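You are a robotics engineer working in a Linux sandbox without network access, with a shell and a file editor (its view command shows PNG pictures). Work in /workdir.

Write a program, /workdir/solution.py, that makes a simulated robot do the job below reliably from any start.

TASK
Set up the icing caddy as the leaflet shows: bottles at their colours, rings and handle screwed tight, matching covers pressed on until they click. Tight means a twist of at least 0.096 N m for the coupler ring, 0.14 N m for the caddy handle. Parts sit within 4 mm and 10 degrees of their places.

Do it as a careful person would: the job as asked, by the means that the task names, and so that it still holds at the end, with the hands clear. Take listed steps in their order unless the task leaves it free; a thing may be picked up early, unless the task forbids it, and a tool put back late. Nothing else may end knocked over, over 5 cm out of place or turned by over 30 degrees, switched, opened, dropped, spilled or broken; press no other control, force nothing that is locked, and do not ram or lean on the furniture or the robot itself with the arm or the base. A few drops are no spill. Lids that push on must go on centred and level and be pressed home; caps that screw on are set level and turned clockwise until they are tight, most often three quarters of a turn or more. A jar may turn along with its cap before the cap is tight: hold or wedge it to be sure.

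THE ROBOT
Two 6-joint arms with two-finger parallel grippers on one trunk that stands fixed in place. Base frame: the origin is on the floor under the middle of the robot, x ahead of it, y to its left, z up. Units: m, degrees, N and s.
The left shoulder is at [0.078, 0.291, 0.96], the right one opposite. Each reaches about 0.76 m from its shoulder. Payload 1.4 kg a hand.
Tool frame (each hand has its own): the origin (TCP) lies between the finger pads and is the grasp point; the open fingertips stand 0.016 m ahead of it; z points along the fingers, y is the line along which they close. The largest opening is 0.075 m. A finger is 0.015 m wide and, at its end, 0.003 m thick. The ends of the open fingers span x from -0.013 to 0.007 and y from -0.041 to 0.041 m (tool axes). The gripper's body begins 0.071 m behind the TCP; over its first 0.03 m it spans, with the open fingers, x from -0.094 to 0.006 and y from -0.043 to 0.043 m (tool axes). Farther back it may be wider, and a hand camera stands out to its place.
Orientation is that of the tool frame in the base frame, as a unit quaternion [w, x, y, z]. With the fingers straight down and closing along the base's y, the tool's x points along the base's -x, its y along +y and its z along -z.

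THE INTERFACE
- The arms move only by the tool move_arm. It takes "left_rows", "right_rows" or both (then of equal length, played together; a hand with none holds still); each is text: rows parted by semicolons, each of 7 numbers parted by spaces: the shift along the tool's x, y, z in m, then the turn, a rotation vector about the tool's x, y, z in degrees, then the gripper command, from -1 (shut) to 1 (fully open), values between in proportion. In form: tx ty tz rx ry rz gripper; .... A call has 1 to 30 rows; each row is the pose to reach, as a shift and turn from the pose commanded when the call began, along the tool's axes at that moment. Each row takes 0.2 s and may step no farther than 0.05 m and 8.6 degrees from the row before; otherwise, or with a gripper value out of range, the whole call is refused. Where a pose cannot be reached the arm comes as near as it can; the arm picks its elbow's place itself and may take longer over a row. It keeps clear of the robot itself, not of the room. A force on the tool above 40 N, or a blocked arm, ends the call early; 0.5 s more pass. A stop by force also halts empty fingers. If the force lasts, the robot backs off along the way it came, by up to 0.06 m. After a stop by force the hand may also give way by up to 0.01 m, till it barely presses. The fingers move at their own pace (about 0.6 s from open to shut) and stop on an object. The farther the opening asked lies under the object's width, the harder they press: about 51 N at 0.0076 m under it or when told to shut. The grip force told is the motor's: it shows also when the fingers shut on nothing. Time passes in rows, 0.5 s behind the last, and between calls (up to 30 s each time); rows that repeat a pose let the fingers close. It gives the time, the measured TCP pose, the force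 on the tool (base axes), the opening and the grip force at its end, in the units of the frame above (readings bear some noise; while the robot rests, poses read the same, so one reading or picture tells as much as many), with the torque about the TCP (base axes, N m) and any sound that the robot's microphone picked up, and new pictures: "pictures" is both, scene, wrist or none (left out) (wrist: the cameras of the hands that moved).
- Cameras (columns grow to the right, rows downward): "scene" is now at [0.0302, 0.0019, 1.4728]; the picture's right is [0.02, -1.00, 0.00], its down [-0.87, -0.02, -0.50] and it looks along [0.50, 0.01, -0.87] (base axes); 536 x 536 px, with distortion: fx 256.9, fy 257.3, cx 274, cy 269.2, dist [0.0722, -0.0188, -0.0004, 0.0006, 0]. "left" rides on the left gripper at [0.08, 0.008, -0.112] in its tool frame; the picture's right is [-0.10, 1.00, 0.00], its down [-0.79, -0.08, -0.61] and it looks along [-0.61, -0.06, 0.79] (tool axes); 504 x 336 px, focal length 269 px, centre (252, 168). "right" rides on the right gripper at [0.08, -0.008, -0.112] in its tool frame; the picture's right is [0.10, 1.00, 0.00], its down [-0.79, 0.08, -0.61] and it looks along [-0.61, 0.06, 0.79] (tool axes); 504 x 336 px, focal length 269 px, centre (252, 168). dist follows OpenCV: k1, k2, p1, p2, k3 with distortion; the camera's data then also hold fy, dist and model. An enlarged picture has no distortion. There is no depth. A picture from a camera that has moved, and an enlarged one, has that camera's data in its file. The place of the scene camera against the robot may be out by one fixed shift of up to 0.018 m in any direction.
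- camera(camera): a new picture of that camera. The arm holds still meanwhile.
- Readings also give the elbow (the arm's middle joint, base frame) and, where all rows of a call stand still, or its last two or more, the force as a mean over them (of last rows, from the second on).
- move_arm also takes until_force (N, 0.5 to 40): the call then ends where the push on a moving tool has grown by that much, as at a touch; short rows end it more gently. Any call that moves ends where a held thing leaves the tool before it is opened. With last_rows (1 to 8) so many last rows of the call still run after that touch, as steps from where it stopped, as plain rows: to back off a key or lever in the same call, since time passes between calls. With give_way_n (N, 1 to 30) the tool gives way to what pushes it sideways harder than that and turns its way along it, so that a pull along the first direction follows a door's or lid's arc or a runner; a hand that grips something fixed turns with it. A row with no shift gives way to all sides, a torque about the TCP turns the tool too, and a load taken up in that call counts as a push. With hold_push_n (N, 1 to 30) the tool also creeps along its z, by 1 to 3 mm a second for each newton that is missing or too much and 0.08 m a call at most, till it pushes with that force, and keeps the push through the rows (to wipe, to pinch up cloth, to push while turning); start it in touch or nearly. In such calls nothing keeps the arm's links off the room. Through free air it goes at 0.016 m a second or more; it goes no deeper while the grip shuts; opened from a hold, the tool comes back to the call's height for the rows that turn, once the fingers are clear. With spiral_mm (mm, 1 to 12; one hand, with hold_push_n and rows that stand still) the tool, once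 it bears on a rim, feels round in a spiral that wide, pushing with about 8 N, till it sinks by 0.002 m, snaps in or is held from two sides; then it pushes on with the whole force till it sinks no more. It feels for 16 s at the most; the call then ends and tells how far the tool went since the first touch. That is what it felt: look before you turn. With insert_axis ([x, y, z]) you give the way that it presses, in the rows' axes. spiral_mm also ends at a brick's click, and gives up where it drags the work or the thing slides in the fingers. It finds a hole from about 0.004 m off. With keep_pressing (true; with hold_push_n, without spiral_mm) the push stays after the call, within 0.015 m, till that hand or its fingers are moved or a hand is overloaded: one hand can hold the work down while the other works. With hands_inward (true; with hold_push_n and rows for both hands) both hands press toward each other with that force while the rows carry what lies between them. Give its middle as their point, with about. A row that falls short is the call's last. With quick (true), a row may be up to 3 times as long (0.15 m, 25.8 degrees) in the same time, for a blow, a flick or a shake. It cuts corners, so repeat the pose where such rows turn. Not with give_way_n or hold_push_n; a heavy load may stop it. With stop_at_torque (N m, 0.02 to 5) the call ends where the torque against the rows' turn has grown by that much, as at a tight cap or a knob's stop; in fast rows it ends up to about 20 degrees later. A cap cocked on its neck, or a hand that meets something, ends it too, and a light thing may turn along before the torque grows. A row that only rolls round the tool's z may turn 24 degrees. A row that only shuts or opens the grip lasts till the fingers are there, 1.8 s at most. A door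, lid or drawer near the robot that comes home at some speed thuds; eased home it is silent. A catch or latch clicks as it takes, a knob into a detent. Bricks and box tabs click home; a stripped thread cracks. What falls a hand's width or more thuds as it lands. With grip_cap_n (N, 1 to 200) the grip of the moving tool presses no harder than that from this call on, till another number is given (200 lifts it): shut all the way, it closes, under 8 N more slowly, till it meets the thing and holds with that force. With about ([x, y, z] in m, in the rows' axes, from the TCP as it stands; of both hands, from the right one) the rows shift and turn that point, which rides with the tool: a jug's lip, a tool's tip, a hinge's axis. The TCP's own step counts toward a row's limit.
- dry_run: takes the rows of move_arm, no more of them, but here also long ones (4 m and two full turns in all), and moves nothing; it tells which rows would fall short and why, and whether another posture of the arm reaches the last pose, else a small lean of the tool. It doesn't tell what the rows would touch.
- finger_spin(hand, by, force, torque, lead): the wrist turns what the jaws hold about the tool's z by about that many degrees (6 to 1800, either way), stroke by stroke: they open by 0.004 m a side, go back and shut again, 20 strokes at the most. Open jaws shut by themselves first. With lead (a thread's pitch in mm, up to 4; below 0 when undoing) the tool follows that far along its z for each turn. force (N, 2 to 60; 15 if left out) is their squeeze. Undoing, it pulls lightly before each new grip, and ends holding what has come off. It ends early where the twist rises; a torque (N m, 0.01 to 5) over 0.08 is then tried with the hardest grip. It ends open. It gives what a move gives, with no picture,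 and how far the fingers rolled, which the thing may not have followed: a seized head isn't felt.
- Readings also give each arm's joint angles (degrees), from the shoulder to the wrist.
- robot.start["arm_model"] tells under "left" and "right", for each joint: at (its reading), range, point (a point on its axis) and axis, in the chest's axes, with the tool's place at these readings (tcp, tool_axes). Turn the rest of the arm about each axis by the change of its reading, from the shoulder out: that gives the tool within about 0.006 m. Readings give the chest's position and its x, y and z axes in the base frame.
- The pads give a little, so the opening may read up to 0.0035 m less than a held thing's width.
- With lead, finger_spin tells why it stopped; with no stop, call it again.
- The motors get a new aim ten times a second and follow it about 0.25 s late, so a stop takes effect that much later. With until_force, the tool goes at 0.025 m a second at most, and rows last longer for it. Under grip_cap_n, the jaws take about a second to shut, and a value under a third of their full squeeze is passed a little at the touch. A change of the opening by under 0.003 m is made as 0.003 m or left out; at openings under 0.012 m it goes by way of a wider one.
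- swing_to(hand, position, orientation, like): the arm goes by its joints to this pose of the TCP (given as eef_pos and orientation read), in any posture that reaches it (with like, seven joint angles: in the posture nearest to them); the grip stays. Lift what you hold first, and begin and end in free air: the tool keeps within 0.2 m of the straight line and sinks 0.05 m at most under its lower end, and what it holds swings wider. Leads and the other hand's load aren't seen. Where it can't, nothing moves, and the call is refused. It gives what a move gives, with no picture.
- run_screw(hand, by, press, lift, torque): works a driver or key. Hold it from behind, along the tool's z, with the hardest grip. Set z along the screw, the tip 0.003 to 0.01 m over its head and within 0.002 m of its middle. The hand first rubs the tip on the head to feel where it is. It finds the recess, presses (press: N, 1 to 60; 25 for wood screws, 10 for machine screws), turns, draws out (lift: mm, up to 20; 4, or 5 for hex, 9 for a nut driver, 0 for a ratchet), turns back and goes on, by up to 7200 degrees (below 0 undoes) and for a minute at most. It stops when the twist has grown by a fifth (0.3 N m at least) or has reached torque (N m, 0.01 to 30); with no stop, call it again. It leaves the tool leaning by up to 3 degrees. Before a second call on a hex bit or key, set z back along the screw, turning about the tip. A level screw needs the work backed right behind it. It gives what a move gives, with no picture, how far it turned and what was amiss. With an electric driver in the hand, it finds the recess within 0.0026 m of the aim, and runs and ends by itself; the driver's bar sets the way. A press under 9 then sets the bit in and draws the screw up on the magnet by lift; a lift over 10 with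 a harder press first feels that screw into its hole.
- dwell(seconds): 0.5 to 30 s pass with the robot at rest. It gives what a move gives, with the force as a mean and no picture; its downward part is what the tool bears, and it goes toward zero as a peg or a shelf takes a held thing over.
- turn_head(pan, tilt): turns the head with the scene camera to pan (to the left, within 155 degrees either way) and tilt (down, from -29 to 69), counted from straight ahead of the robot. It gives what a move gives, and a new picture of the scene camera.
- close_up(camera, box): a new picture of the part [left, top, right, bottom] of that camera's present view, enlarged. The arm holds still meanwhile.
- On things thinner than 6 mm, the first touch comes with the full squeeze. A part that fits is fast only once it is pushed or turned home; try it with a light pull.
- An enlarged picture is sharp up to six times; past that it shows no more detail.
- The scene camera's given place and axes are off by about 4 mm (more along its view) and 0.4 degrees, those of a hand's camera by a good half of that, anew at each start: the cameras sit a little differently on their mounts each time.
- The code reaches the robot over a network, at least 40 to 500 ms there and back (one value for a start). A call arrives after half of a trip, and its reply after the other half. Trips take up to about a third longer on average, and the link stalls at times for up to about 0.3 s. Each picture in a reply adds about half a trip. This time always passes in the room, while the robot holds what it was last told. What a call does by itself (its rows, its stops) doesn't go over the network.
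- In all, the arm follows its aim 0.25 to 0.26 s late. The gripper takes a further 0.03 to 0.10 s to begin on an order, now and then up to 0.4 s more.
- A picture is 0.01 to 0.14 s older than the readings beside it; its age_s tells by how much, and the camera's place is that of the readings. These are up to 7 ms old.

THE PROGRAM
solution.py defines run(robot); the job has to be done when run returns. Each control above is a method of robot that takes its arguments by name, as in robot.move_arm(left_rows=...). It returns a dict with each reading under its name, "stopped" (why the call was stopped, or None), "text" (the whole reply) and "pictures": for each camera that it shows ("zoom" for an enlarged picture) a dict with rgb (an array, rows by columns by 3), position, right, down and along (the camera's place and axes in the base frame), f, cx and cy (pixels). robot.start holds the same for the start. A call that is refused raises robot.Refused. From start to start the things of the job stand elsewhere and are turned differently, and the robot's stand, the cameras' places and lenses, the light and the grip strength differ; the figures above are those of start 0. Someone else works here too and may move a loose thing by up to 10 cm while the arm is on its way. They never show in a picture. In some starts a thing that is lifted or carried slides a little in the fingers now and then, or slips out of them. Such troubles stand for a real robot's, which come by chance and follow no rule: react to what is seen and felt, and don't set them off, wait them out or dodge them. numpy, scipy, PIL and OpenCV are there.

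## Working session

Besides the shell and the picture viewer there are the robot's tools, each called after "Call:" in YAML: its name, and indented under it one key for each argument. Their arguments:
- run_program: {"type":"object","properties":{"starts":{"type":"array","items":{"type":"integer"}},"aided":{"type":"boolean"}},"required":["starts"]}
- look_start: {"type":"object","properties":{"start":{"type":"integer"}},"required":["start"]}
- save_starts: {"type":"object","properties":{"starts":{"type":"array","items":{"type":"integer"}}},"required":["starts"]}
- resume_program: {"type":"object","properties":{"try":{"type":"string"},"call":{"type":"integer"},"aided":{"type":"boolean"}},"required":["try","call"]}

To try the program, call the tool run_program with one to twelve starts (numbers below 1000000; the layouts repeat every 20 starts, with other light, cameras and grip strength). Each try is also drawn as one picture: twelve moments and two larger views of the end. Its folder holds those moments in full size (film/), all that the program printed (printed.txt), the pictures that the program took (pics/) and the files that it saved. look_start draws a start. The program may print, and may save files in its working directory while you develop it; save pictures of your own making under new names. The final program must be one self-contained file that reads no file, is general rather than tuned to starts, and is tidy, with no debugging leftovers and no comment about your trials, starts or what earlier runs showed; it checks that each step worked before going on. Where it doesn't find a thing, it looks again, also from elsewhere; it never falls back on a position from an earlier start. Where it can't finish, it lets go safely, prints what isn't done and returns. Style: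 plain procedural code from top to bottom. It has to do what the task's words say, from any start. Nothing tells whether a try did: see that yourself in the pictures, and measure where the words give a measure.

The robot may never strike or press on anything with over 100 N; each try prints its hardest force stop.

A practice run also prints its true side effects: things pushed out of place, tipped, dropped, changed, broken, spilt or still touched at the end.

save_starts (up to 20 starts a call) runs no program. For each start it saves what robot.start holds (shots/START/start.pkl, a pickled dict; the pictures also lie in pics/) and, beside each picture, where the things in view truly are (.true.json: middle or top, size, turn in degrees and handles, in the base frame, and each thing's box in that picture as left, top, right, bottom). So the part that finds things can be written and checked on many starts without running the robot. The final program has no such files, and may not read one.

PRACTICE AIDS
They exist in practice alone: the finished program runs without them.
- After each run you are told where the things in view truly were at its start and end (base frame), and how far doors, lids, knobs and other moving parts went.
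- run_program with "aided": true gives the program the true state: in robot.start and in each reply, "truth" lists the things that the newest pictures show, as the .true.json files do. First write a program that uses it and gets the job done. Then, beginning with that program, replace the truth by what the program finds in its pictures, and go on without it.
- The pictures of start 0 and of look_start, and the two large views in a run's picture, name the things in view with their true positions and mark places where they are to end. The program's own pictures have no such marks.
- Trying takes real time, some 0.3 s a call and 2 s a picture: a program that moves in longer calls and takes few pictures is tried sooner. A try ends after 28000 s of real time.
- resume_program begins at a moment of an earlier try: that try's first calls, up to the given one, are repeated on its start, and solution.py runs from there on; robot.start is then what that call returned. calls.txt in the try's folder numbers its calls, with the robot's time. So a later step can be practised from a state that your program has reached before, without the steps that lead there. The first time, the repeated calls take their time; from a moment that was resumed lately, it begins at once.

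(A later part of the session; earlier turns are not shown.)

```bash
cd /workdir && cat my/src/d_vision.py my/src/e_arm.py
```

```text
# ---------------------------------------------------------------- pictures and edge fitting

def project(picture, points):
    local = (points - picture.pose[:3, 3]) @ picture.pose[:3, :3]
    return local[..., :2] / np.maximum(local[..., 2:], 1e-3) * picture.f + picture.centre


def inside(picture, pixels, border=3):
    height, width = picture.lab.shape[:2]
    return (pixels > border).all(-1) & (pixels < [width - border, height - border]).all(-1)


def sample(image, pixels):
    grid = pixels.reshape(-1, pixels.shape[-2], 2).astype(np.float32) - 0.5
    values = cv2.remap(image, grid, None, cv2.INTER_LINEAR, borderMode=cv2.BORDER_REPLICATE)
    return values.reshape(pixels.shape[:-1] + image.shape[2:])


def make_picture(data, frame, camera, blockers):
    rgb = cv2.GaussianBlur(data["rgb"].astype(np.float32) / 255, (0, 0), 0.7)
    return Record(rgb=rgb, lab=cv2.cvtColor(rgb, cv2.COLOR_RGB2Lab), pose=frame, f=data["f"],
                  centre=np.array([data["cx"], data["cy"]]), camera=camera, blockers=blockers)


def placed(hulls, frame):
    return [planes @ inverse(frame) for planes in hulls]


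def hidden(hulls, eye, points, slack=0.4 * MM):
    """Which points lie behind or in one of the convex hulls, seen from the eye."""
    out = np.zeros(len(points), bool)
    for planes in hulls:
        far = points @ planes[:, :3].T + planes[:, 3] + slack
        near = planes[:, :3] @ eye + planes[:, 3] + slack
        share = near / (near - far + 1e-12)
        enter = np.where(near > 0, share, 0).max(1)
        leave = np.where(far > 0, share, 1).min(1)
        out |= (enter < leave) & ~((near > 0) & (far > 0)).any(1)
    return out


def outline(shape, frame, eye):
    """The edge samples of a shape that face the eye, in the shape's frame."""
    eye = apply(inverse(frame), eye)
    edges = shape.edges
    first, second = (((eye - edges[:, :3]) * edges[:, k:k + 3]).sum(1) > 0 for k in (6, 9))
    edges = edges[(first != second) | (first & (edges[:, 12] > 0))]
    return edges[~hidden(shape.hulls, eye, edges[:, :3])]


def visible_edges(picture, shape, frame, others):
    """Points of the outline that the picture shows, with their pixels and the normals there."""
    eye = picture.pose[:3, 3]
    edges = outline(shape, frame, eye)
    points = apply(frame, edges[:, :3])
    pixels = project(picture, points)
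    along = project(picture, points + edges[:, 3:6] @ frame[:3, :3].T * MM) - pixels
    keep = inside(picture, pixels) & (norm(along) > 0.25 * picture.f * MM / norm(points - eye))
    keep[keep] = ~hidden(picture.blockers + list(others), eye, points[keep], -0.3 * MM)
    cells = np.round(pixels[keep] * norm(points[0] - eye) / picture.f / (1.5 * MM)) @ [1, 1j]
    keep = np.flatnonzero(keep)[np.unique(cells, return_index=True)[1]]
    return edges[keep, :3], pixels[keep], unit(along[keep])[:, ::-1] * [1, -1]


def find_edges(picture, pixels, normals, reach):
    """Along each normal, the offset in pixels to the likeliest colour edge, and that edge's strength."""
    steps = np.arange(-np.ceil(reach) - 1, np.ceil(reach) + 1.1, 0.5)
    lines = pixels[:, None] + steps[:, None] * normals[:, None]
    across = normals[:, None, ::-1] * [1, -1]
    profile = sum(sample(picture.lab, lines + k * across) for k in (-1.5, 0, 1.5)) / 3
    slope = norm(profile[:, 2:] - profile[:, :-2])
    before, here, after = slope[:, :-2], slope[:, 1:-1], slope[:, 2:]
    merit = ((here >= before) & (here > after)) * here / (here + 3) * np.exp(-0.5 * (steps[2:-2] / reach) ** 2)
    row, best = np.arange(len(pixels)), merit.argmax(1)
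    before, here, after = before[row, best], here[row, best], after[row, best]
    offset = steps[2:-2][best] + 0.25 * (before - after) / np.minimum(before - 2 * here + after, -1e-6)
    return np.clip(offset, -reach - 1, reach + 1), np.where(merit[row, best] > 0, here, 0)


def edge_terms(picture, shape, frame, pivot, reach, others):
    """Normal equations for a shift of the shape and a turn about the pivot, and how well its edges lie."""
    local, pixels, normals = visible_edges(picture, shape, frame, others)
    if len(local) < 6:
        return np.zeros((6, 6)), np.zeros(6), np.zeros(0)
    points = apply(frame, local)
    depth = (points - picture.pose[:3, 3]) @ picture.pose[:3, 2]
    scale = picture.f / np.median(depth)
    reach = max(reach * scale, 1.5)
    offset, strength = find_edges(picture, pixels, normals, reach)
    slant = -((pixels - picture.centre) * normals).sum(1)
    push = np.column_stack([normals * picture.f, slant]) / depth[:, None] @ picture.pose[:3, :3].T
    rows = np.column_stack([push, np.cross(points - pivot, push)])
    trust = np.clip((strength - 0.5) / 1.5, 0, 1)
    spread = max(reach / 3, 0.5)
    weight = trust / (1 + (offset / spread) ** 2) / (2 * spread) ** 2
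    support = strength / (strength + 1.5) * np.exp(-0.5 * (offset / max(0.5 * MM * scale, 0.7)) ** 2)
    return rows.T @ (rows * weight[:, None]), rows.T @ (offset * weight), support


def doubt(shift, tilt, axes=np.eye(3)):
    """Covariance of a pose from standard deviations in mm and degrees along the given axes."""
    deviation = np.r_[np.broadcast_to(shift, 3) * MM, np.broadcast_to(tilt, 3) * DEG]
    basis = np.kron(np.eye(2), axes)
    return basis @ np.diag(deviation ** 2) @ basis.T


def fit(pictures, shape, frame, prior, reach=4 * MM, others=(), pivot=None, start=None):
    """Moves the shape from the expected frame, within the prior, till its edges lie on those in the pictures."""
    pivot = apply(frame, shape.middle) if pivot is None else pivot
    anchor = apply(inverse(frame), pivot)
    stiffness = np.linalg.inv(prior)
    current = frame if start is None else start
    while True:
        centre = apply(current, anchor)
        change = np.r_[centre - pivot, turn_vector(current[:3, :3] @ frame[:3, :3].T)]
        terms = [edge_terms(picture, shape, current, centre, reach, others) for picture in pictures]
        information = sum(term[0] for term in terms)
        if reach < 0.45 * MM:
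            break
        step = np.linalg.solve(information + stiffness, sum(term[1] for term in terms) - stiffness @ change)
        current = shifted(turned(current, step[3:], centre), step[:3])
        reach *= 0.75
    support = np.concatenate([term[2] for term in terms])
    return Record(pose=current, pivot=centre, information=information, count=len(support),
                  support=support.sum() / (len(support) + 3), doubt=np.linalg.inv(information + stiffness))


def onto_level(picture, pixels, height):
    """Where the rays through the pixels meet a level plane."""
    rays = np.concatenate([(pixels - picture.centre) / picture.f, np.ones_like(pixels[..., :1])], -1)
    rays = rays @ picture.pose[:3, :3].T
    return picture.pose[:3, 3] + rays * (height - picture.pose[2, 3]) / np.minimum(rays[..., 2:], -1e-3)


def edge_field(picture, blur):
    """Edge directions at twice their angle, so that light to dark and dark to light count alike."""
    gx, gy = (cv2.Sobel(picture.lab, cv2.CV_32F, *order, scale=1 / 8) for order in ((1, 0), (0, 1)))
    field = np.dstack([(gx * gx - gy * gy).sum(2), 2 * (gx * gy).sum(2)])
    return cv2.GaussianBlur(field / ((gx * gx + gy * gy).sum(2, keepdims=True) + 1.5 ** 2), (0, 0), blur)


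def scan(picture, field, shape, frame, radius, others=()):
    """Slides the shape's outline over the picture: how well it lies at best, and the frame shifted there."""
    pixels, normals = visible_edges(picture, shape, frame, others)[1:]
    if len(pixels) < 12:
        return 0.0, frame
    corner = pixels.min(0).astype(int)
    column, row = (pixels - corner).astype(int).T
    stamp = np.zeros((row.max() + 1, column.max() + 1, 2), np.float32)
    np.add.at(stamp, (row, column), np.column_stack([normals[:, 0] ** 2 - normals[:, 1] ** 2, 2 * normals.prod(1)]))
    middle = apply(frame, shape.middle)
    slide = int(radius * picture.f / norm(middle - picture.pose[:3, 3])) + 1
    crop = np.float32([[1, 0, slide - corner[0]], [0, 1, slide - corner[1]]])
    window = cv2.warpAffine(field, crop, (stamp.shape[1] + 2 * slide, stamp.shape[0] + 2 * slide), None, cv2.INTER_NEAREST)
    _, score, _, peak = cv2.minMaxLoc(cv2.matchTemplate(window, stamp, cv2.TM_CCORR))
    found = onto_level(picture, project(picture, middle) + np.array(peak) - slide, middle[2])
    return score / (len(pixels) + 5), shifted(frame, found - middle)


def best_scans(picture, shape, frames, radius, count, blur=1.5, others=()):
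    field = edge_field(picture, blur)
    results = sorted((scan(picture, field, shape, frame, radius, others) for frame in frames), key=lambda r: -r[0])
    return [frame for _, frame in results[:count]]

# ---------------------------------------------------------------- arm kinematics

JOINT_RANGE = np.array([[-148, -88, 2, -88, 2, -118], [173, 118, 148, 88, 178, 118]]) * DEG
UPPER_ARM, FOREARM, FOREARM_BEND, WRIST = 0.264, np.hypot(0.245, 0.06), np.arctan2(0.06, 0.245), 0.074
TOOL_LENGTH, TOOL_OFFSET, SHOULDER_OFFSET = 0.1663, 0.044, 0.02
STIFFNESS = np.array([80, 80, 80, 10, 10, 10])

# The error model: joint offsets, sag by lever, the hand camera's place and axes, the shoulder's place.
MODEL_DOUBT = np.r_[[3 * DEG] * 6, [1 * DEG] * 6, [2 * MM] * 3, [0.3 * DEG] * 3, [15 * MM] * 3]


def in_plane(swing, angle):
    """The direction that leans from the vertical by an angle, in the arm's plane."""
    return np.stack([np.cos(swing) * np.sin(angle), np.sin(swing) * np.sin(angle), np.cos(angle)], -1)


def links(sign, joints):
    """Shoulder, elbow, the forearm's end and the tool's pose at these joint angles."""
    q = np.moveaxis(joints, -1, 0)
    swing, bend = -sign * q[0], q[1] + q[2] + q[3]
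    lean, roll = sign * (q[4][..., None] - np.pi / 2), -sign * q[5][..., None]
    shoulder = np.array([0.06, 0.3 * sign, 0.96]) + SHOULDER_OFFSET * in_plane(swing, np.pi / 2 + 0 * swing)
    elbow = shoulder + UPPER_ARM * in_plane(swing, q[1])
    end = elbow + FOREARM * in_plane(swing, q[1] + q[2] - FOREARM_BEND)
    ahead, back = in_plane(swing, bend), in_plane(swing, bend + np.pi / 2)
    z = ahead * np.cos(lean) + np.cross(ahead, back) * np.sin(lean)
    x = back * np.cos(roll) + np.cross(z, back) * np.sin(roll)
    tip = end + WRIST * ahead + TOOL_LENGTH * z + TOOL_OFFSET * x
    return shoulder, elbow, end, pose(tip, np.stack([x, np.cross(z, x), z], -1))


def forward(sign, joints):
    return links(sign, joints)[3]


def solve(sign, tool, offsets=0):
    """Joint angles for tool poses, and how far they stay from the joints' ends (below zero: out of reach)."""
    x, z = tool[..., :3, 0], tool[..., :3, 2]
    wrist = tool[..., :3, 3] - TOOL_LENGTH * z - TOOL_OFFSET * x - [0.06, 0.3 * sign, 0.96]
    swing = np.arctan2(wrist[..., 1], wrist[..., 0])
    outward = z[..., 0] * np.cos(swing) + z[..., 1] * np.sin(swing)
    lean = np.arcsin(np.clip(z[..., 1] * np.cos(swing) - z[..., 0] * np.sin(swing), -1, 1))
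    bend = np.pi - np.arctan2(outward, -z[..., 2])
    out = norm(wrist[..., :2]) - SHOULDER_OFFSET - WRIST * np.sin(bend)
    rise = wrist[..., 2] - WRIST * np.cos(bend)
    stretch = (out ** 2 + rise ** 2 - UPPER_ARM ** 2 - FOREARM ** 2) / (2 * UPPER_ARM * FOREARM)
    fold = np.arccos(np.clip(stretch, -1, 1))
    lift = np.arctan2(out, rise) - np.arctan2(FOREARM * np.sin(fold), UPPER_ARM + FOREARM * np.cos(fold))
    back = in_plane(swing, bend + np.pi / 2)
    roll = np.arctan2((x * np.cross(z, back)).sum(-1), (x * back).sum(-1))
    joints = np.stack([-sign * swing, lift, fold + FOREARM_BEND, bend - lift - fold - FOREARM_BEND,
                       np.pi / 2 + sign * lean, -sign * roll], -1)
    motors = joints - offsets
    margin = np.minimum(motors - JOINT_RANGE[0], JOINT_RANGE[1] - motors).min(-1)
    return joints, np.minimum(margin, np.where(stretch < 1, (motors[..., 2] - FOREARM_BEND) / 2 - 4 * DEG, -stretch))


def jacobian(sign, joints):
    """How the tool's point (rows 0 to 2) and axes (rows 3 to 5) move with each joint."""
    here, there = forward(sign, joints)[..., None, :, :], forward(sign, joints[..., None, :] + 1e-5 * np.eye(6))
    spin = np.cross(here[..., :3, :3], there[..., :3, :3], axis=-2).sum(-1) / 2
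    return np.swapaxes(np.concatenate([(there - here)[..., :3, 3], spin], -1), -1, -2) / 1e-5


def joint_error(sign, joints, model):
    return model[:6] + model[6:12] * jacobian(sign, joints)[..., 2, :]


def true_tool(sign, motors, model):
    return shifted(forward(sign, motors + joint_error(sign, motors, model)), model[18:])


def true_camera(arm, motors, model):
    return true_tool(arm.sign, motors, model) @ arm.mount @ pose(model[12:15], turn(model[15:18]))


def tool_of(arm):
    return true_tool(arm.sign, arm.motors, arm.model)


def joints_for(arm, tool):
    return solve(arm.sign, shifted(tool, -arm.model[18:]), arm.model[:6])


def joints_of(arm):
    return joints_for(arm, tool_of(arm))[0]


def hand_axes(azimuth, tilt):
    """The fingers lean toward the azimuth by the tilt and close along a level line; the camera hangs below."""
    z, x = in_plane(azimuth, np.pi - tilt), in_plane(azimuth, 1.5 * np.pi - tilt)
    return np.stack([x, np.cross(z, x), z], -1)


# ---------------------------------------------------------------- orders to the robot

# A tremor of the aims keeps the joints from sticking; faded out, it leaves them in the middle of their friction.
TREMOR = np.array([1, 1, -1, -1, 1, 1])
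FADE = np.r_[np.linspace(2.2, 0.8, 12), 0]
WEIGHTS = {"bottle": 0.6, "handle": 0.25}


def camera_pose(data):
    axes = np.column_stack([data["right"], data["down"], data["along"]])
    return pose(data["position"], Rotation.from_matrix(axes).as_matrix())


def read_motors(reply, side):
    """The joint readings, made finer by the tool's position, which is given with more digits."""
    motors = np.delete(reply[side + "_joint angles"], 2) * DEG
    slope = jacobian(SIDES[side], motors)[:3]
    rest = reply[side + "_eef_pos"] - forward(SIDES[side], motors)[:3, 3]
    return motors + slope.T @ np.linalg.solve(slope @ slope.T + 0.05 ** 2 * np.eye(3), rest)


def make_arm(start, side):
    motors, lens, width = read_motors(start, side), start["pictures"][side], start[side + "_gripper_width"]
    return Record(side=side, sign=SIDES[side], motors=motors, aim=motors, model=np.zeros(21), lens=lens,
                  mount=inverse(forward(SIDES[side], motors)) @ camera_pose(lens), opening=width, width=width,
                  held=None, hold=None, grip=None, push=np.zeros(3), trim=np.zeros(3), retreat=None)


def send(arm, aims, **options):
    """Plays up to 30 joint aims as rows of move_arm. Tells whether all of them ran."""
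    steps = inverse(forward(arm.sign, arm.aim)) @ forward(arm.sign, aims)
    rows = np.column_stack([steps[:, :3, 3], turn_vector(steps[:, :3, :3]) / DEG,
                            np.full(len(aims), np.clip(arm.opening / 0.0375 - 1, -1, 1))])
    text = ";".join(" ".join(f"{value:.5f}" for value in row) for row in rows)
    reply = state.robot.move_arm(**{arm.side + "_rows": text}, **options)
    cut_short = bool(reply["stopped"]) or any("out of reach" in key for key in reply)
    arm.motors, arm.width = read_motors(reply, arm.side), reply[arm.side + "_gripper_width"]
    arm.torque = np.array(reply[arm.side + "_ft_torque"])
    arm.aim = arm.motors if cut_short else aims[-1]
    state.clicks += sum(sound in str(reply.get("heard")) for sound in ("click", "snap"))
    if arm.held and ("left the tool" in str(reply["stopped"]) or arm.width < arm.hold.width - 7 * MM):
        part, arm.held, arm.aim, arm.push = arm.held, None, arm.motors, np.zeros(3)
        part.pose = None
        raise Trouble(f"the {name(part)} slipped out of the fingers")
    return not cut_short


def subdivide(sign, aims, pace):
    """Puts rows between the aims so that no step is longer than the pace allows (1 is the robot's limit)."""
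    rows = []
    for start, end in zip(aims[:-1], aims[1:]):
        tools = forward(sign, np.linspace(start, end, 9))
        shift = norm(np.diff(tools[:, :3, 3], axis=0)).max() / 0.05
        spin = norm(turn_vector(tools[1:, :3, :3] @ np.swapaxes(tools[:-1, :3, :3], 1, 2))).max() / (8.6 * DEG)
        rows += list(np.linspace(start, end, int(8 * max(shift, spin) / pace) + 2)[1:])
    return np.array(rows)


def follow(arm, path, push=(0, 0, 0), fade=True, **options):
    """Takes the arm through true joint angles, a row each, while its push on the work grows to the given one."""
    slopes = jacobian(arm.sign, path)
    errors = joint_error(arm.sign, path - joint_error(arm.sign, path - arm.model[:6], arm.model), arm.model)
    forces = np.linspace(arm.push, push, len(path) + 1)[1:] + UP * WEIGHTS.get(arm.held and arm.held.kind, 0)
    aims = path - errors + (forces[:, None] @ slopes[:, :3])[:, 0] / STIFFNESS
    friction = (np.array([0.33, 0.25, 0.7, 0.6, 0.45, 0.33]) + 1.5 * abs(slopes[:, 2]) * np.eye(6)[1]) * DEG
    lead = np.clip(np.diff(np.vstack([joints_of(arm), path]), axis=0) / friction, -1, 1)
    beat = (-1) ** np.arange(len(path) + len(FADE))[:, None] * TREMOR
    rows = aims + friction * (lead + 1.5 * (1 - abs(lead)) * beat[:len(path)])
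    arm.push = np.array(push, float)
    for first in range(0, len(path), 16):
        last = min(first + 16, len(path)) - 1
        if fade and last == len(path) - 1:
            ending = aims[last] + friction[last] * FADE[:, None] * beat[len(path):]
        else:
            ending = aims[last] + friction[last] * lead[last]
        batch = subdivide(arm.sign, np.vstack([arm.aim, rows[first:last + 1], ending]), 0.97)
        if not all(send(arm, batch[k:k + 30], **options) for k in range(0, len(batch), 30)):
            arm.push = np.zeros(3)
            return False
    return True


def line(start, end, step):
    """Tool poses on the straight way from one pose to another."""
    spin = turn_vector(end[:3, :3] @ start[:3, :3].T)
    count = int(max(norm(end[:3, 3] - start[:3, 3]), norm(spin) * 0.2) / step) + 1
    share = np.arange(1, count + 1)[:, None] / count
    return pose(start[:3, 3] + share * (end[:3, 3] - start[:3, 3]), turn(share * spin) @ start[:3, :3])


def trace(arm, tools, **options):
    joints, margin = joints_for(arm, shifted(tools, arm.trim))
    if margin.min() < -3 * DEG:
        raise Trouble("a move is out of reach")
    if not follow(arm, joints, **options):
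        raise Trouble(f"the {arm.side} hand was stopped")


def glide(arm, tool, step=6 * MM, **options):
    trace(arm, line(tool_of(arm), tool, step), **options)


def reach(arm, tool, within=1.2 * MM):
    """Glides to a pose in free air and trims the aim by what is left over."""
    for _ in range(3):
        glide(arm, tool)
        rest = (tool - tool_of(arm))[:3, 3]
        if norm(rest) > 9 * MM:
            raise Trouble(f"something is in the way of the {arm.side} hand")
        arm.trim = np.clip(arm.trim + 0.6 * rest, -4 * MM, 4 * MM)
        if norm(rest) < within:
            break
    say("  reach", _, -rest / MM, round(norm(turn_vector(tool_of(arm)[:3, :3] @ tool[:3, :3].T)) / DEG, 2))
```

```bash
cd /workdir && cat my/src/f_room.py my/src/g_look.py
```

```text
# ---------------------------------------------------------------- clearance and routes

PARKED = np.array([-20, -15, 75, 70, 90, 0]) * DEG
FINGER_SKIN, PALM_SKIN = (np.vstack([piece.skin for piece in pieces]) for pieces in (FINGER, PALM))
FAR = 30 * MM


def thing(kind, shape, frame, colour=None):
    return Record(kind=kind, shape=shape, pose=frame, colour=colour, seat=None, fast=False, perched=False, failed=[])


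def name(part):
    return f"{part.colour} {part.kind}" if part.colour else part.kind


def everything(*but):
    """All things that stand still, but for the given ones."""
    held = [arm.held for arm in state.arms]
    return [one for one in state.fixtures + state.parts
            if one.pose is not None and not any(one is other for other in held + list(but))]


def gaps(points, things, floor=True):
    """How far each point (poses by points by 3) stays from the table and the things, up to FAR."""
    out = np.minimum(points[..., 2] - state.table, FAR) if floor else np.full(points.shape[:2], FAR)
    low, high = points.min(1) - FAR, points.max(1) + FAR
    for one in things:
        corners = apply(one.pose, one.shape.corners)
        first, last = corners.min(0), corners.max(0)
        rows = np.flatnonzero(((low < last) & (high > first)).all(1))
        row, column = np.nonzero((abs(points[rows] - (first + last) / 2) < (last - first) / 2 + FAR).all(2))
        near = rows[row], column
        for planes in placed(one.shape.hulls, one.pose):
            out[near] = np.minimum(out[near], (points[near] @ planes[:, :3].T + planes[:, 3]).max(1))
    return out


def finger_frames(opening):
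    return [pose((0, side * opening / 2, 0), np.diag([1, side, 1])) for side in (1, -1)]


def hand_skin(opening):
    return np.vstack([apply(frame, FINGER_SKIN) for frame in finger_frames(opening)] + [PALM_SKIN])


def hand_hulls(arm):
    tool = tool_of(arm)
    fingers = [placed([piece.planes for piece in FINGER], tool @ frame) for frame in finger_frames(arm.width)]
    return fingers[0] + fingers[1] + placed([piece.planes for piece in PALM[:2]], tool)


def hand_room(tools, opening, things, floor=True):
    """The hand's clearance at each tool pose; its far parts count as a little thicker than they are."""
    skin = hand_skin(opening)
    return np.concatenate([(gaps(apply(tools[k:k + 200], skin), things, floor) - 0.02 * norm(skin)).min(1)
                           for k in range(0, len(tools), 200)] + [np.zeros(0)])


def arm_room(arm, joints, things):
    """The clearance of the forearm's end from the things, and of the hand from the upper arm."""
    shoulder, elbow, end, tool = links(arm.sign, joints)
    under = end[:, None] + np.array([[0, 0, -55], [35, 0, -40], [-35, 0, -40], [0, 35, -40], [0, -35, -40]]) * MM
    hand = apply(tool, np.array([CAMERA_PLACE, [0, 0, 0]]))
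    way = unit(elbow - shoulder)[:, None]
    share = np.clip(((hand - shoulder[:, None]) * way).sum(2, keepdims=True), -0.1, UPPER_ARM)
    apart = norm(hand - shoulder[:, None] - share * way).min(1)
    return np.minimum(gaps(under + arm.model[18:], things).min(1), apart - 0.085)


def room_at(arm, joints, things):
    tools = shifted(forward(arm.sign, joints), arm.model[18:])
    room = np.minimum(hand_room(tools, arm.width, things), arm_room(arm, joints, things))
    if arm.held:
        room = np.minimum(room, gaps(apply(tools @ arm.grip, arm.held.shape.skin), things).min(1))
    return room


def route(arm, goal):
    """Joint waypoints to the goal that keep clear of everything, by the shortest of many detours."""
    start, things = joints_of(arm), everything()
    random = np.random.default_rng(0)
    detours = [[]]
    for share in np.linspace(0.05, 1, 12):
        for high in (PARKED, PARKED + np.array([0, 0, -10, -40, 0, 0]) * DEG):
            first, second = (end + share * (high - end) * [0, 1, 1, 1, 0.3, 0.3] for end in (start, goal))
            detours += [[first], [second], [(first + second) / 2], [first, second]]
    detours += [[via + random.normal(0, 6 * DEG, 6) for via in vias] for vias in detours[1:] * 2]
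    paths = sorted((np.array([start, *vias, goal]) for vias in detours), key=lambda p: norm(np.diff(p, axis=0)).sum())
    end_room = room_at(arm, np.array([start, goal]), things)
    end_tips = forward(arm.sign, np.array([start, goal]))[:, :3, 3]
    best, best_slack = None, -8 * MM
    for path in paths:
        if (path[1:-1] < JOINT_RANGE[0] + 8 * DEG).any() or (path[1:-1] > JOINT_RANGE[1] - 8 * DEG).any():
            continue
        joints = subdivide(arm.sign, path, 0.3)
        away = norm(forward(arm.sign, joints)[:, None, :3, 3] - end_tips)
        wanted = np.minimum((end_room - 1 * MM + 0.15 * away).min(1), 20 * MM)
        slack = (room_at(arm, joints, things) - wanted).min()
        if slack > best_slack:
            best, best_slack = path[1:], slack
        if slack >= 0:
            break
    if best is None:
        raise Trouble("no free way for the arm")
    return best


def travel(arm, goal, fade=True):
    arm.trim = np.zeros(3)
    if not follow(arm, subdivide(arm.sign, np.vstack([joints_of(arm), route(arm, goal)]), 0.6), fade=fade):
        raise Trouble(f"the {arm.side} arm was stopped on its way")


def park(arm):
    if abs(joints_of(arm) - PARKED).max() > 8 * DEG:
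        travel(arm, PARKED, fade=False)


# ---------------------------------------------------------------- looking, and learning the arms' errors

def zoom_box(lens, frame, point, half):
    """The part of a camera's view that holds a ball round the point."""
    local = apply(inverse(frame), point)
    size = np.array(lens["rgb"].shape[1::-1])
    centre = local[:2] / local[2] * lens["f"] + [lens["cx"], lens["cy"]]
    reach = np.clip(half * lens["f"] * norm(local) / local[2] ** 2, size.min() / 12, size.min() / 2) * size / size.min()
    centre = np.clip(centre, reach, size - reach)
    return [int(value) for value in np.r_[centre - reach, centre + reach]]


def head_look(point, half):
    box = zoom_box(state.head, state.head_error @ camera_pose(state.head), point, half)
    data = state.robot.close_up(camera="scene", box=box)["pictures"]["zoom"]
    blockers = sum(map(hand_hulls, state.arms), [])
    return make_picture(data, state.head_error @ camera_pose(data), "scene", blockers)


def hand_look(arm, point, half):
    box = zoom_box(arm.lens, true_camera(arm, arm.motors, arm.model), point, half)
    data = state.robot.close_up(camera=arm.side, box=box)["pictures"]["zoom"]
    arm.motors = solve(arm.sign, camera_pose(data) @ inverse(arm.mount))[0]
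    return make_picture(data, true_camera(arm, arm.motors, arm.model), arm.side, hand_hulls(arm))


def hulls_of(things):
    return sum((placed(one.shape.hulls, one.pose) for one in things), [])


def level(frame):
    return pose(frame[:3, 3], turn(between(frame[:3, 2], UP)) @ frame[:3, :3])


def find_caddy():
    """Finds the caddy with the head camera, and sets that camera's pose right by it."""
    for pan in (0, 15, -15):
        state.head = state.robot.turn_head(pan=pan, tilt=55)["pictures"]["scene"]
        state.head_error = np.eye(4)
        wide = head_look(np.array([0.5, 0.5 * np.tan(pan * DEG), 0.8]), 0.3)
        frames = [pose((x, y, 0.8), turn(UP * yaw * DEG)) for x in np.arange(0.3, 0.75, 0.1)
                  for y in np.arange(-0.3, 0.35, 0.1) for yaw in range(-32, 33, 4)]
        fits = [fit([wide], CADDY, frame, doubt(20, 1)) for frame in best_scans(wide, CADDY, frames, 0.06, 4, 2)]
        found = max(fits, key=lambda one: one.support)
        found = fit([head_look(found.pivot, 0.12)], CADDY, found.pose, doubt(10, 1))
        if found.support > 0.5:
            state.caddy = thing("caddy", CADDY, level(found.pose))
            state.head_error = state.caddy.pose @ inverse(found.pose)
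            state.table = found.pose[2, 3] - CADDY_HEIGHT - TRAY_HEIGHT
            state.fixtures.append(state.caddy)
            return
    raise Trouble("the caddy was not found")


def views_of(arm, target, count):
    """Joint angles, as unlike as may be, from which the hand camera sees all round the target."""
    low, high = np.array([[-15, -20, 45, -20, 32, -95], [75, 55, 125, 75, 148, 95]]) * DEG
    joints = np.random.default_rng(1).uniform(low, high, (80000, 6))
    tools = forward(arm.sign, joints)
    cameras = tools @ arm.mount
    x, y, z = apply(inverse(cameras), target[None])[:, 0].T
    in_view = (abs(x / z) < 0.4) & (abs(y / z + 0.18) < 0.18) & (abs(z - 0.32) < 0.1)
    from_above = unit(cameras[:, :3, 3] - target)[:, 2] > 0.5
    joints = joints[in_view & from_above & (tools[:, 2, 3] > target[2] + 0.17)]
    joints = joints[room_at(arm, joints, everything()) > 20 * MM]
    chosen = [joints[norm(joints - np.median(joints, axis=0)).argmin()]] if len(joints) else []
    while len(chosen) < min(count, len(joints)):
        chosen.append(joints[norm((joints[:, None] - np.array(chosen)) * [2, 1.5, 1.5, 1, 1, 1]).min(1).argmax()])
    return chosen


def learn(arm):
    """Fits the arm's error model to all its sightings of the caddy."""
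    motors, seen, expected, weights = (np.array(column) for column in zip(*arm.sightings))

    def misfit(scaled):
        error = expected[:, 0] @ inverse(true_camera(arm, motors, scaled * MODEL_DOUBT)) @ expected[:, 1]
        change = np.column_stack([(error - seen)[:, :3, 3], turn_vector(error[:, :3, :3] @ seen[:, :3, :3].mT)])
        return np.r_[(weights @ change[..., None]).ravel(), scaled]

    arm.model = least_squares(misfit, arm.model / MODEL_DOUBT, loss="soft_l1", f_scale=2).x * MODEL_DOUBT


def sight_caddy(arm):
    caddy = state.caddy.pose
    picture = hand_look(arm, caddy[:3, 3], 0.12 if arm.sightings else 0.16)
    eye, look = picture.pose[:3, 3], unit(caddy[:3, 3] - picture.pose[:3, 3])
    frames = [turned(caddy, look * roll * DEG, eye) for roll in range(-8, 9, 2)]
    others = hulls_of(state.parts)
    fits = [fit([picture], CADDY, frame, doubt(20, 5), 6 * MM, others, frame[:3, 3])
            for frame in best_scans(picture, CADDY, frames, 0.05, 2, 4) + [caddy]]
    found = max(fits, key=lambda one: one.support)
    if found.support > 0.45 and found.count > 120:
        weights = inverse(np.linalg.cholesky(found.doubt + doubt(0.3, 0.05)))
        arm.sightings.append((arm.motors, found.pose, [picture.pose, caddy], weights))
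        learn(arm)
        note_white(picture)


def calibrate(arm):
    arm.sightings = []
    views = views_of(arm, state.caddy.pose[:3, 3], 18)
    while views and len(arm.sightings) < 12:
        nearest = norm(np.array(views[:12 - len(arm.sightings)]) - joints_of(arm)).argmin() if arm.sightings else 0
        travel(arm, views.pop(nearest))
        sight_caddy(arm)
    park(arm)
    if len(arm.sightings) < 6:
        raise Trouble(f"the {arm.side} hand's camera does not find the caddy")
```

```bash
cd /workdir && cat my/src/h_find.py my/src/i_plan.py
```

```text
# ---------------------------------------------------------------- finding the things on the table

COLOURS = ("red", "yellow", "green", "blue")
# Hue and its spread in degrees, the range of saturation, the range of brightness against the tray's.
PAINTS = {"red": (0, 14, 0.42, 1, 0.2, 9), "yellow": (50, 14, 0.53, 1, 0.2, 9), "green": (130, 35, 0.27, 1, 0.2, 9),
          "blue": (212, 25, 0.4, 1, 0.2, 9), "handle": (6, 15, 0.15, 0.7, 0, 1.25), "brush": (0, 181, -1, 0.3, 0, 0.65),
          "ring": (0, 181, -1, 2, 0, 0.8), "tip": (0, 181, -1, 2, 0, 9)}
# The tilts in degrees at which a part comes to rest.
RESTS = {"bottle": (0, 52, 64, 77, 90), "handle": (0, 82, 87, 93), "cover": (0, 90, 180), "ring": (0, 180),
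         "brush": (0, 90), "tip": (0, 108)}
FOUND = 0.38


def over(fixture, points):
    local = apply(inverse(fixture.pose), points)
    return (abs(local[..., :2]) < fixture.shape.corners.max(0)[:2]).all(-1)


def ground(points):
    """The height of what lies under the points: the table, the tray or the caddy."""
    return state.table + TRAY_HEIGHT * over(state.tray, points) + CADDY_HEIGHT * over(state.caddy, points)


def settle(shape, frame, way=UP):
    """Moves the frame along the given way till the shape rests on the ground."""
    for _ in range(2):
        points = apply(frame, shape.edges[:, :3])
        frame = shifted(frame, way / way[2] * (ground(points) - points[:, 2]).max())
    return frame


def silhouette(picture, pieces, frame, grow=0):
    mask = np.zeros(picture.lab.shape[:2], np.uint8)
    for piece in pieces:
        pixels = np.clip(project(picture, apply(frame, piece)) - 0.5, -9000, 9000)
        cv2.fillConvexPoly(mask, cv2.convexHull(np.int32(pixels * 16)), 1, shift=4)
    return (cv2.dilate if grow > 0 else cv2.erode)(mask, np.ones((3, 3)), iterations=abs(grow)) > 0


def note_white(picture):
    """Takes the tray's grey as the measure of this camera's colours."""
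    bare = silhouette(picture, TRAY.pieces, state.tray.pose) & ~silhouette(picture, CADDY.pieces, state.caddy.pose)
    if bare.mean() > 0.04:
        state.white[picture.camera] = np.median(picture.rgb[bare], axis=0)


def painted(picture, paint):
    centre, spread, dull, vivid, dark, bright = PAINTS[paint]
    white = state.white.get(picture.camera, state.white["scene"])
    hue, saturation, value = cv2.split(cv2.cvtColor(picture.rgb / white, cv2.COLOR_RGB2HSV))
    return ((abs((hue - centre + 180) % 360 - 180) < spread) & (dull < saturation) & (saturation < vivid)
            & (dark < value) & (value < bright))


def find_fixtures():
    """Finds the tray and the leaflet, and reads the colour of each socket's label."""
    caddy = state.caddy.pose
    wide = head_look(apply(caddy, [0.15, 0, 0]), 0.42)
    frames = [caddy @ pose((0, 0, -CADDY_HEIGHT), turn(UP * yaw * DEG)) for yaw in np.arange(-6, 6.1, 0.5)]
    frame = best_scans(wide, TRAY, frames, 0.06, 1)[0]
    state.tray = thing("tray", TRAY, fit([wide], TRAY, frame, doubt([5, 5, 0.01], [0.01, 0.01, 1])).pose)
    frames = [pose((caddy[0, 3] + x, caddy[1, 3], state.table), turn(UP * yaw * DEG) @ turn([0, 30 * DEG, 0]))
              for x in (0.2, 0.24, 0.28) for yaw in range(-20, 21)]
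    fits = [fit([wide], LEAFLET, frame, doubt([20, 20, 1], [0.1, 2, 3]), 6 * MM, pivot=frame[:3, 3])
            for frame in best_scans(wide, LEAFLET, frames, 0.08, 6)]
    state.leaflet = thing("leaflet", LEAFLET, max(fits, key=lambda one: one.support).pose)
    state.fixtures += [state.tray, state.leaflet, thing("holder", HOLDER, state.tray.pose @ pose(HOLDER_PLACE)),
                       thing("peg", PEG, state.tray.pose @ pose(PEG_PLACE))]
    note_white(wide)
    shares = [sample(painted(wide, colour).astype(np.float32), project(wide, apply(caddy, LABELS))) for colour in COLOURS]
    state.sockets = dict(zip(COLOURS, SOCKETS[linear_sum_assignment(shares, maximize=True)[1]]))


def rest_axes(kind):
    """The ways in which a part may stand or lie."""
    count = int(150 * SHAPES[kind].size ** 0.5)
    axes = []
    for tilt in RESTS[kind]:
        rolls = (0,) if kind != "bottle" else (0, 45) if tilt else range(0, 90, 15)
        axes += [turn(UP * azimuth) @ turn([0, tilt * DEG, 0]) @ turn(UP * roll * DEG) for roll in rolls
                 for azimuth in np.linspace(0, 2 * np.pi, count if tilt % 180 else 1, endpoint=False)]
    return np.array(axes)


def rest_doubt(part, frame, shift):
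    """How far a part at rest may be from where it is expected. A round part has no spin to find."""
    upright = abs(frame[2, 2]) > 0.999
    tilt = 0.3 if upright else shift
    return (doubt([shift, shift, 1 if upright else shift / 3], 0)
            + doubt(0, [tilt, tilt, 8 if part.kind == "bottle" else 0.1], frame[:3, :3]))


def screens(*but):
    """What may hide a part; the tray is lowered a little so that it does not hide the foot of what stands on it."""
    return (hulls_of([one for one in everything(*but) if one.kind not in ("tray", "stand", "peg")])
            + placed(TRAY.hulls, shifted(state.tray.pose, -2.5 * MM * UP)))


def judge(picture, part, frame, shift=8):
    """Fits the part to the picture, starting at the frame, and marks it for its edges and its paint."""
    shape, eye = part.shape, picture.pose[:3, 3]
    found = fit([picture], shape, frame, rest_doubt(part, frame, shift), 5 * MM, screens(part))
    found.pose = settle(shape, found.pose, found.pivot - eye)
    found.seen = found.count / len(outline(shape, found.pose, eye))
    misses = sum(kind == part.kind and norm(point - found.pivot) < 12 * MM for kind, point in state.misses)
    found.mark = found.support * min(found.seen / 0.6, 1) * 0.8 ** misses
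    if part.colour or part.kind == "handle":
        mask, body = painted(picture, part.colour or part.kind), silhouette(picture, shape.pieces[:1], found.pose)
        halo = silhouette(picture, shape.pieces, found.pose, 7) & ~silhouette(picture, shape.pieces, found.pose, 3)
        found.mark *= min(mask[body].sum() / (0.6 * body.sum() + 1), 1) * (1 - mask[halo].sum() / (halo.sum() + 1))
    return found


def unexplained(picture, part):
    """The pixels that no known thing accounts for."""
    taken = np.zeros(picture.lab.shape[:2], bool)
    for one in everything(part):
        if one.kind not in ("tray", "stand", "holder") and (one.kind, part.kind) != ("leaflet", "bottle"):
            taken |= silhouette(picture, one.shape.pieces, one.pose, 2)
    rim = np.zeros(taken.shape, np.uint8)
    for pixel in visible_edges(picture, TRAY, state.tray.pose, [])[1]:
        cv2.circle(rim, pixel.astype(int), 3, 1, -1)
    return ~taken & (rim == 0)


def guesses(picture, part, spots, radius):
    """Scores and frames of the part's best outlines round each of the spots."""
    shape, eye = part.shape, picture.pose[:3, 3]
    free = unexplained(picture, part)
    mask = painted(picture, part.colour or part.kind) & free
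    near_paint = cv2.dilate(mask.astype(np.float32), np.ones((5, 5))) if part.kind != "ring" else 1
    field = edge_field(picture, 1.5) * np.float32(free * (0.35 + 0.65 * near_paint))[..., None]
    axes, results = rest_axes(part.kind), []
    for spot in spots:
        scale = picture.f / norm(spot - eye)
        left, top = np.maximum(project(picture, spot + UP * shape.size / 2) - radius * scale, 0).astype(int)
        area = mask[top:, left:][:int(2 * radius * scale), :int(2 * radius * scale)].sum() / scale ** 2
        if area < min(0.45 * shape.size, 0.025 if part.colour else 0.011) ** 2:
            continue
        frames = pose(spot - axes @ shape.middle, axes)
        frames[:, 2, 3] += ground(spot) - apply(frames, shape.corners)[..., 2].min(1)
        results += [scan(picture, field, shape, frame, radius) for frame in frames]
    return [(score, picture, frame) for score, frame in results]


def search(part, pictures):
    """Looks for a part all over the table, leaving out what is known to be something else."""
    spots = np.mgrid[-0.24:0.34:0.08, -0.36:0.37:0.08, -0.03:0:1].reshape(3, -1).T + state.caddy.pose[:3, 3]
    offsets = np.array([abs(project(picture, spots) / picture.lab.shape[1::-1] - 0.5).max(1) for picture in pictures])
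    results = []
    for index, picture in enumerate(pictures):
        results += guesses(picture, part, spots[(offsets.argmin(0) == index) & (offsets[index] < 0.55)], 0.045)
    best, tried = Record(mark=0), np.full((1, 6), np.inf)
    for _, picture, frame in sorted(results, key=lambda r: -r[0]):
        middle = apply(frame, part.shape.middle)
        key = np.r_[middle / part.shape.size * 3, frame[:3, 2] * 5]
        on_table = (abs(apply(inverse(state.tray.pose), middle)[:2]) < [0.27, 0.38]).all()
        if on_table and len(tried) <= 24 and norm(tried - key).min() > 1:
            tried = np.vstack([tried, key])
            found = judge(picture, part, settle(part.shape, frame, middle - picture.pose[:3, 3]))
            best = max(best, found, key=lambda one: one.mark)
    return best


def tiles():
    return [state.caddy.pose[:3, 3] + [x, y, 0] for x in (-0.12, 0.16) for y in (-0.27, 0, 0.27)]


def survey():
    """Checks in the head camera that each loose part is where it was, and looks for those that are not."""
    for arm in state.arms:
        park(arm)
    picture_of = functools.cache(lambda index: head_look(tiles()[index], 0.2))
    missing = []
    for part in state.parts:
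        if part.seat or part.perched:
            continue
        if part.pose is None:
            missing.append((part, None))
            continue
        found = judge(picture_of(norm(tiles() - apply(part.pose, part.shape.middle)).argmin()), part, part.pose)
        if found.mark > FOUND:
            part.pose = found.pose
        else:
            say("check", name(part), round(found.mark, 2), round(found.seen, 2))
            missing.append((part, part.pose if found.mark > 0.2 or found.seen < 0.4 else None))
    for part, _ in missing:
        part.pose = None
    for part, faint in missing:
        found = search(part, [picture_of(index) for index in range(len(tiles()))])
        part.pose = found.pose if found.mark > FOUND + 0.1 * (faint is not None) else faint
        say("search", name(part), round(found.mark, 2), part.pose is not None and (part.pose[:3, 3], tilt_of(part.pose) // DEG))


def look_around(part):
    """Looks for a part with the hand cameras, from several places over the table."""
    best = Record(mark=0)
    for spot in tiles():
        arm, other = state.arms if spot[1] > 0 else state.arms[::-1]
        for joints in views_of(arm, spot - UP * 30 * MM, 2):
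            park(other)
            travel(arm, joints)
            best = max(best, search(part, [hand_look(arm, spot - UP * 30 * MM, 0.17)]), key=lambda one: one.mark)
            say("around", name(part), round(best.mark, 2))
            if best.mark > 0.6:
                return best.pose
    if best.mark < FOUND:
        raise Trouble(f"the {name(part)} was not found")
    return best.pose


# ---------------------------------------------------------------- choosing grips

# Where a part is taken, in mm: height on its axis, width there, the pad's point that lies on the axis
# (ahead of the TCP); then the grip's cost, and whether it serves to fit the part or only to move it about.
HOLDS = {"brush": [(58, 9.6, 4, 0, True), (58, 9.6, 12.5, 1, True)],
         "bottle": [(50, 41, 5, 0, True), (62, 41, 8, 0.7, True), (35, 41, 4, 0.7, False), (92, 28.4, 6, 3, False)],
         "tip": [(13.5, 23.6, 8, 0, True), (12, 23.6, 12, 1.5, True)],
         "ring": [(10, 37.4, 10, 0, True)],
         "cover": [(27, 31, 3, 0, True), (27, 31, 8, 0.4, True), (27, 31, 12, 1.5, True)],
         "handle": [(150, 30.6, 4, 0, True), (150, 30.6, 9, 0.7, True), (95, 15, 8, 0, False), (95, 15, 12, 1, False)]}
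SPINS = pose(axes=turn(np.outer(np.arange(0, 360, 15) * DEG, UP)))
PLAY = 11 * MM
LIFT = 35 * MM
NEVER = 1e3


def grips_for(kind):
    """The tool's poses in the part's frame; the fingers come at any angle in a plane through its axis."""
    shape, grips = SHAPES[kind], []

    def add(axes, height, width, depth, cost, fitting):
        tool = pose(UP * height * MM - axes @ [0.5 * MM, 0, depth * MM], axes)
        back = 32 * MM - apply(inverse(tool), shape.corners)[:, 2].min()
        grips.append(Record(tool=tool, width=width * MM, cost=cost, fitting=fitting, back=min(back, 0.11),
                            flat=kind == "bottle" and width > 40))

    for height, width, depth, cost, fitting in HOLDS[kind]:
        for angle in range(-140, 141, 10):
            awkward = min((abs(angle) - 35) ** 2 / 1000, 1.2) + 0.7 * (angle < 0)
            add(hand_axes(0, angle * DEG), height, width, depth, cost + awkward, fitting and abs(angle) <= 70)
    if kind == "cover":
        for angle in (90, -90):
            add(turn([angle * DEG, 0, 0]), 20, 40, 0, 1.5, False)
    return grips


def backed(tools, distance):
    return tools @ pose(-np.multiply.outer(distance, UP))


def stances(arm, grips, frame, lift, things=None):
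    """The cost of each grip at each spin round a part; without things only reach and the ground count."""
    tools = frame @ SPINS @ np.array([grip.tool for grip in grips])[:, None]
    square = np.arange(len(SPINS)) % (len(SPINS) // 4) == 0
    downward = (tools[..., 2, 2] < -0.25) & (abs(tools[..., 2, 1]) < 0.55)
    rows, columns = np.nonzero(downward & np.array([square | (not grip.flat) for grip in grips]))
    here = tools[rows, columns]
    ways = np.stack([here, shifted(here, UP * lift), backed(here, np.array([grip.back for grip in grips])[rows])])
    joints, margin = joints_for(arm, ways)
    margin = margin.min(0)
    cost = (2 * np.exp(-margin / (6 * DEG)) + 0.3 * (joints[0, :, 5] / (90 * DEG)) ** 2
            + 0.5 * (joints[0, :, 4] / (60 * DEG) - 1.5) ** 2 + 4 * here[:, 2, 1] ** 2)
    room = np.where(margin > 3 * DEG, FAR, -FAR)
    widths = np.array([grip.width for grip in grips])[rows]
    for width in np.unique(widths):
        which = np.flatnonzero((widths == width) & (room > 0))
        skin = hand_skin(width + PLAY)
        heights = here[which, 2, :3] @ skin.T + here[which, 2, 3:] - 0.02 * norm(skin)
        room[which] = heights.min(1) - ground(frame[:3, 3] if things is None else np.array([9, 9, 0]))
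        which = which[room[which] > 0]
        if things is not None and len(which):
            room[which] = things_room(arm, ways[:, which], joints[:, which], width + PLAY, things)
    costs = np.full(tools.shape[:2], NEVER)
    least = 0 if things is None else -5 * MM
    costs[rows, columns] = np.where(room > least, cost + 2.5 * np.exp(-room / (2 * MM)), NEVER)
    return costs, tools


def things_room(arm, ways, joints, opening, things):
    """The clearance on the way in and out. Fixed things must stay clear; loose ones may be brushed at a cost."""
    loose = [one for one in things if one.kind in SHAPES and one.seat is None]
    fixed = [one for one in things if not any(one is other for other in loose)]
    tools = np.concatenate([ways, pose((ways[:1, :, :3, 3] + ways[2:, :, :3, 3]) / 2, ways[0, :, :3, :3])])
    firm, soft = (hand_room(tools.reshape(-1, 4, 4), opening, group).reshape(4, -1).min(0) for group in (fixed, loose))
    firm = np.minimum(firm, arm_room(arm, joints.reshape(-1, 6), things).reshape(3, -1).min(0))
    return np.where(firm > 0.5 * MM, np.minimum(firm, soft), -FAR)


def free_frames(part):
    """Poses on free ground in which the part could be put down, standing or lying."""
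    things = [one for one in everything(part) if one.kind != "tray"]
    grid = np.mgrid[-0.22:0.2:0.02, -0.33:0.34:0.02, 0:1].reshape(3, -1).T + state.caddy.pose[:3, 3]
    grid[:, 2] = ground(grid)
    frames = []
    for tilt in {"ring": (0,), "tip": (0, 108), "handle": (86.5,), "brush": (90,)}.get(part.kind, (0, 90)):
        radius = part.shape.size if tilt else part.shape.corners[:, 0].max()
        rim = in_plane(np.linspace(0, 2 * np.pi, 16), np.full(16, np.pi / 2))
        even = (ground(grid[:, None] + rim * (radius + 5 * MM)) == grid[:, 2:]).all(1)
        around = grid[:, None] + np.vstack([rim * radius, rim * (radius + 25 * MM), rim * radius / 2]) + UP * 10 * MM
        room = np.where(even, gaps(around, things, floor=False).min(1), -1)
        for _ in range(8):
            spot = grid[(room - 0.02 * abs(grid[:, 0] - 0.36)).argmax()]
            if room.max() < -12 * MM:
                break
            room[norm(grid - spot) < 0.09] = -1
            for azimuth in range(0, 360, 30) if tilt else (0, 30, 60) if part.kind == "bottle" else (0,):
                axes = turn(UP * azimuth * DEG) @ turn([0, tilt * DEG, 0])
                frames.append(settle(part.shape, pose(spot - axes @ part.shape.middle, axes)))
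    return frames


def free_turns(arm, grips, part, frame):
    """For each grip and spin, how far the hand can go clockwise round the part from there."""
    near = [Record(tool=grip.tool, width=grip.width + 3 * MM, back=5 * MM, flat=False) for grip in grips]
    free = stances(arm, near, frame, 5 * MM, everything(part))[0] < 2.2
    steps = np.cumprod([np.roll(free, k, axis=1) for k in range(len(SPINS))], axis=0).sum(0)
    return (steps - 1) * 2 * np.pi / len(SPINS)


def view_room(arm, tools, point):
    """How far the hand and the forearm stay from the head camera's line of sight to the point."""
    eye = (state.head_error @ camera_pose(state.head))[:3, 3]
    elbow, end = links(arm.sign, joints_for(arm, tools)[0])[1:3]
    forearm = np.linspace(elbow, end, 8, axis=1) + arm.model[18:]
    wrist = apply(tools, np.array([[-TOOL_OFFSET, 0, -TOOL_LENGTH]]))
    hand, limb = (norm(np.cross(points - eye, unit(point - eye))).min(1)
                  for points in (apply(tools, hand_skin(30 * MM)), np.concatenate([forearm, wrist], 1)))
    return np.minimum(hand, limb - 50 * MM)


def fitting_costs(arm, grips, part, seat):
    """As stances, at the seat. The handle's foot has to stay in sight of the head camera."""
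    costs, tools = stances(arm, grips, seat.pose, seat.lift, everything(part))
    costs[[not grip.fitting for grip in grips]] = NEVER
    if part.kind == "handle":
        room = view_room(arm, tools[costs < NEVER], apply(seat.pose, UP * 20 * MM))
        costs[costs < NEVER] += np.where(room > 18 * MM, 0, NEVER)
    return costs, tools


def plan(part, seat):
    """The first leg of the cheapest way to the seat, with stops on the table where the grip has to change."""
    grips, things = grips_for(part.kind), everything(part)
    frames, exact = [part.pose, seat.pose], [True, True]

    def rate(index):
        results = [fitting_costs(arm, grips, part, seat) if index == 1 else
                   stances(arm, grips, frames[index], LIFT, things if exact[index] else None) for arm in state.arms]
        return np.array([costs for costs, _ in results]), results[0][1]

    def failures(arm, grip):
        return sum(side == arm.side and tool[:3, 2] @ grip.tool[:3, 2] > 0.95 for side, tool in part.failed)

    rated = [rate(0), rate(1)]
    penalty = np.array([3 + grip.cost + 1.5 * failures(arm, grip) for arm in state.arms for grip in grips])
    while True:
        best = np.array([costs.min(2).ravel() for costs, _ in rated], np.float32)
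        legs = np.array([(row + penalty + best).min(1) for row in best])
        total, before = dijkstra(legs, indices=1, return_predecessors=True)
        path = [0]
        while path[-1] != 1:
            path.append(before[path[-1]])
        rough = [index for index in path if not exact[index]]
        if len(frames) == 2 and total[0] > 8 and (more := free_frames(part)):
            frames, exact = frames + more, exact + [False] * len(more)
            rated += [rate(index) for index in range(2, len(frames))]
        elif total[0] >= NEVER:
            raise Trouble(f"no grip reaches the {name(part)}")
        elif rough:
            exact[rough[0]] = True
            rated[rough[0]] = rate(rough[0])
        else:
            break
    side, index = divmod((best[0] + penalty + best[path[1]]).argmin(), len(grips))
    pick, put = (rated[k][1][index, rated[k][0][side, index].argmin()] for k in path[:2])
    say("PLAN", name(part), state.arms[side].side, round(np.arctan2(grips[index].tool[0, 2], -grips[index].tool[2, 2]) / DEG), round(total[0], 1), len(path) - 1, joints_for(state.arms[side], pick)[0] // DEG, joints_for(state.arms[side], put)[0] // DEG)
    return Record(arm=state.arms[side], grip=grips[index], pick=pick, put=put, frame=frames[path[1]], last=path[1] == 1)


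def present_grip(arm):
    return Record(tool=inverse(arm.grip), width=arm.hold.width, back=arm.hold.back, flat=arm.hold.flat)


def spare_place(arm):
    """The tool's pose and the part's, for putting the held part down as it lies in the fingers."""
    grips = [present_grip(arm)]
    frames = sorted(free_frames(arm.held), key=lambda frame: stances(arm, grips, frame, LIFT)[0].min())
    options = [(*stances(arm, grips, frame, LIFT, everything()), frame) for frame in frames[:20]]
    costs, tools, frame = min(options, key=lambda option: option[0].min())
    if costs.min() >= NEVER:
        raise Trouble(f"no place to put the {name(arm.held)} down")
    return tools[0, costs.argmin()], frame
```

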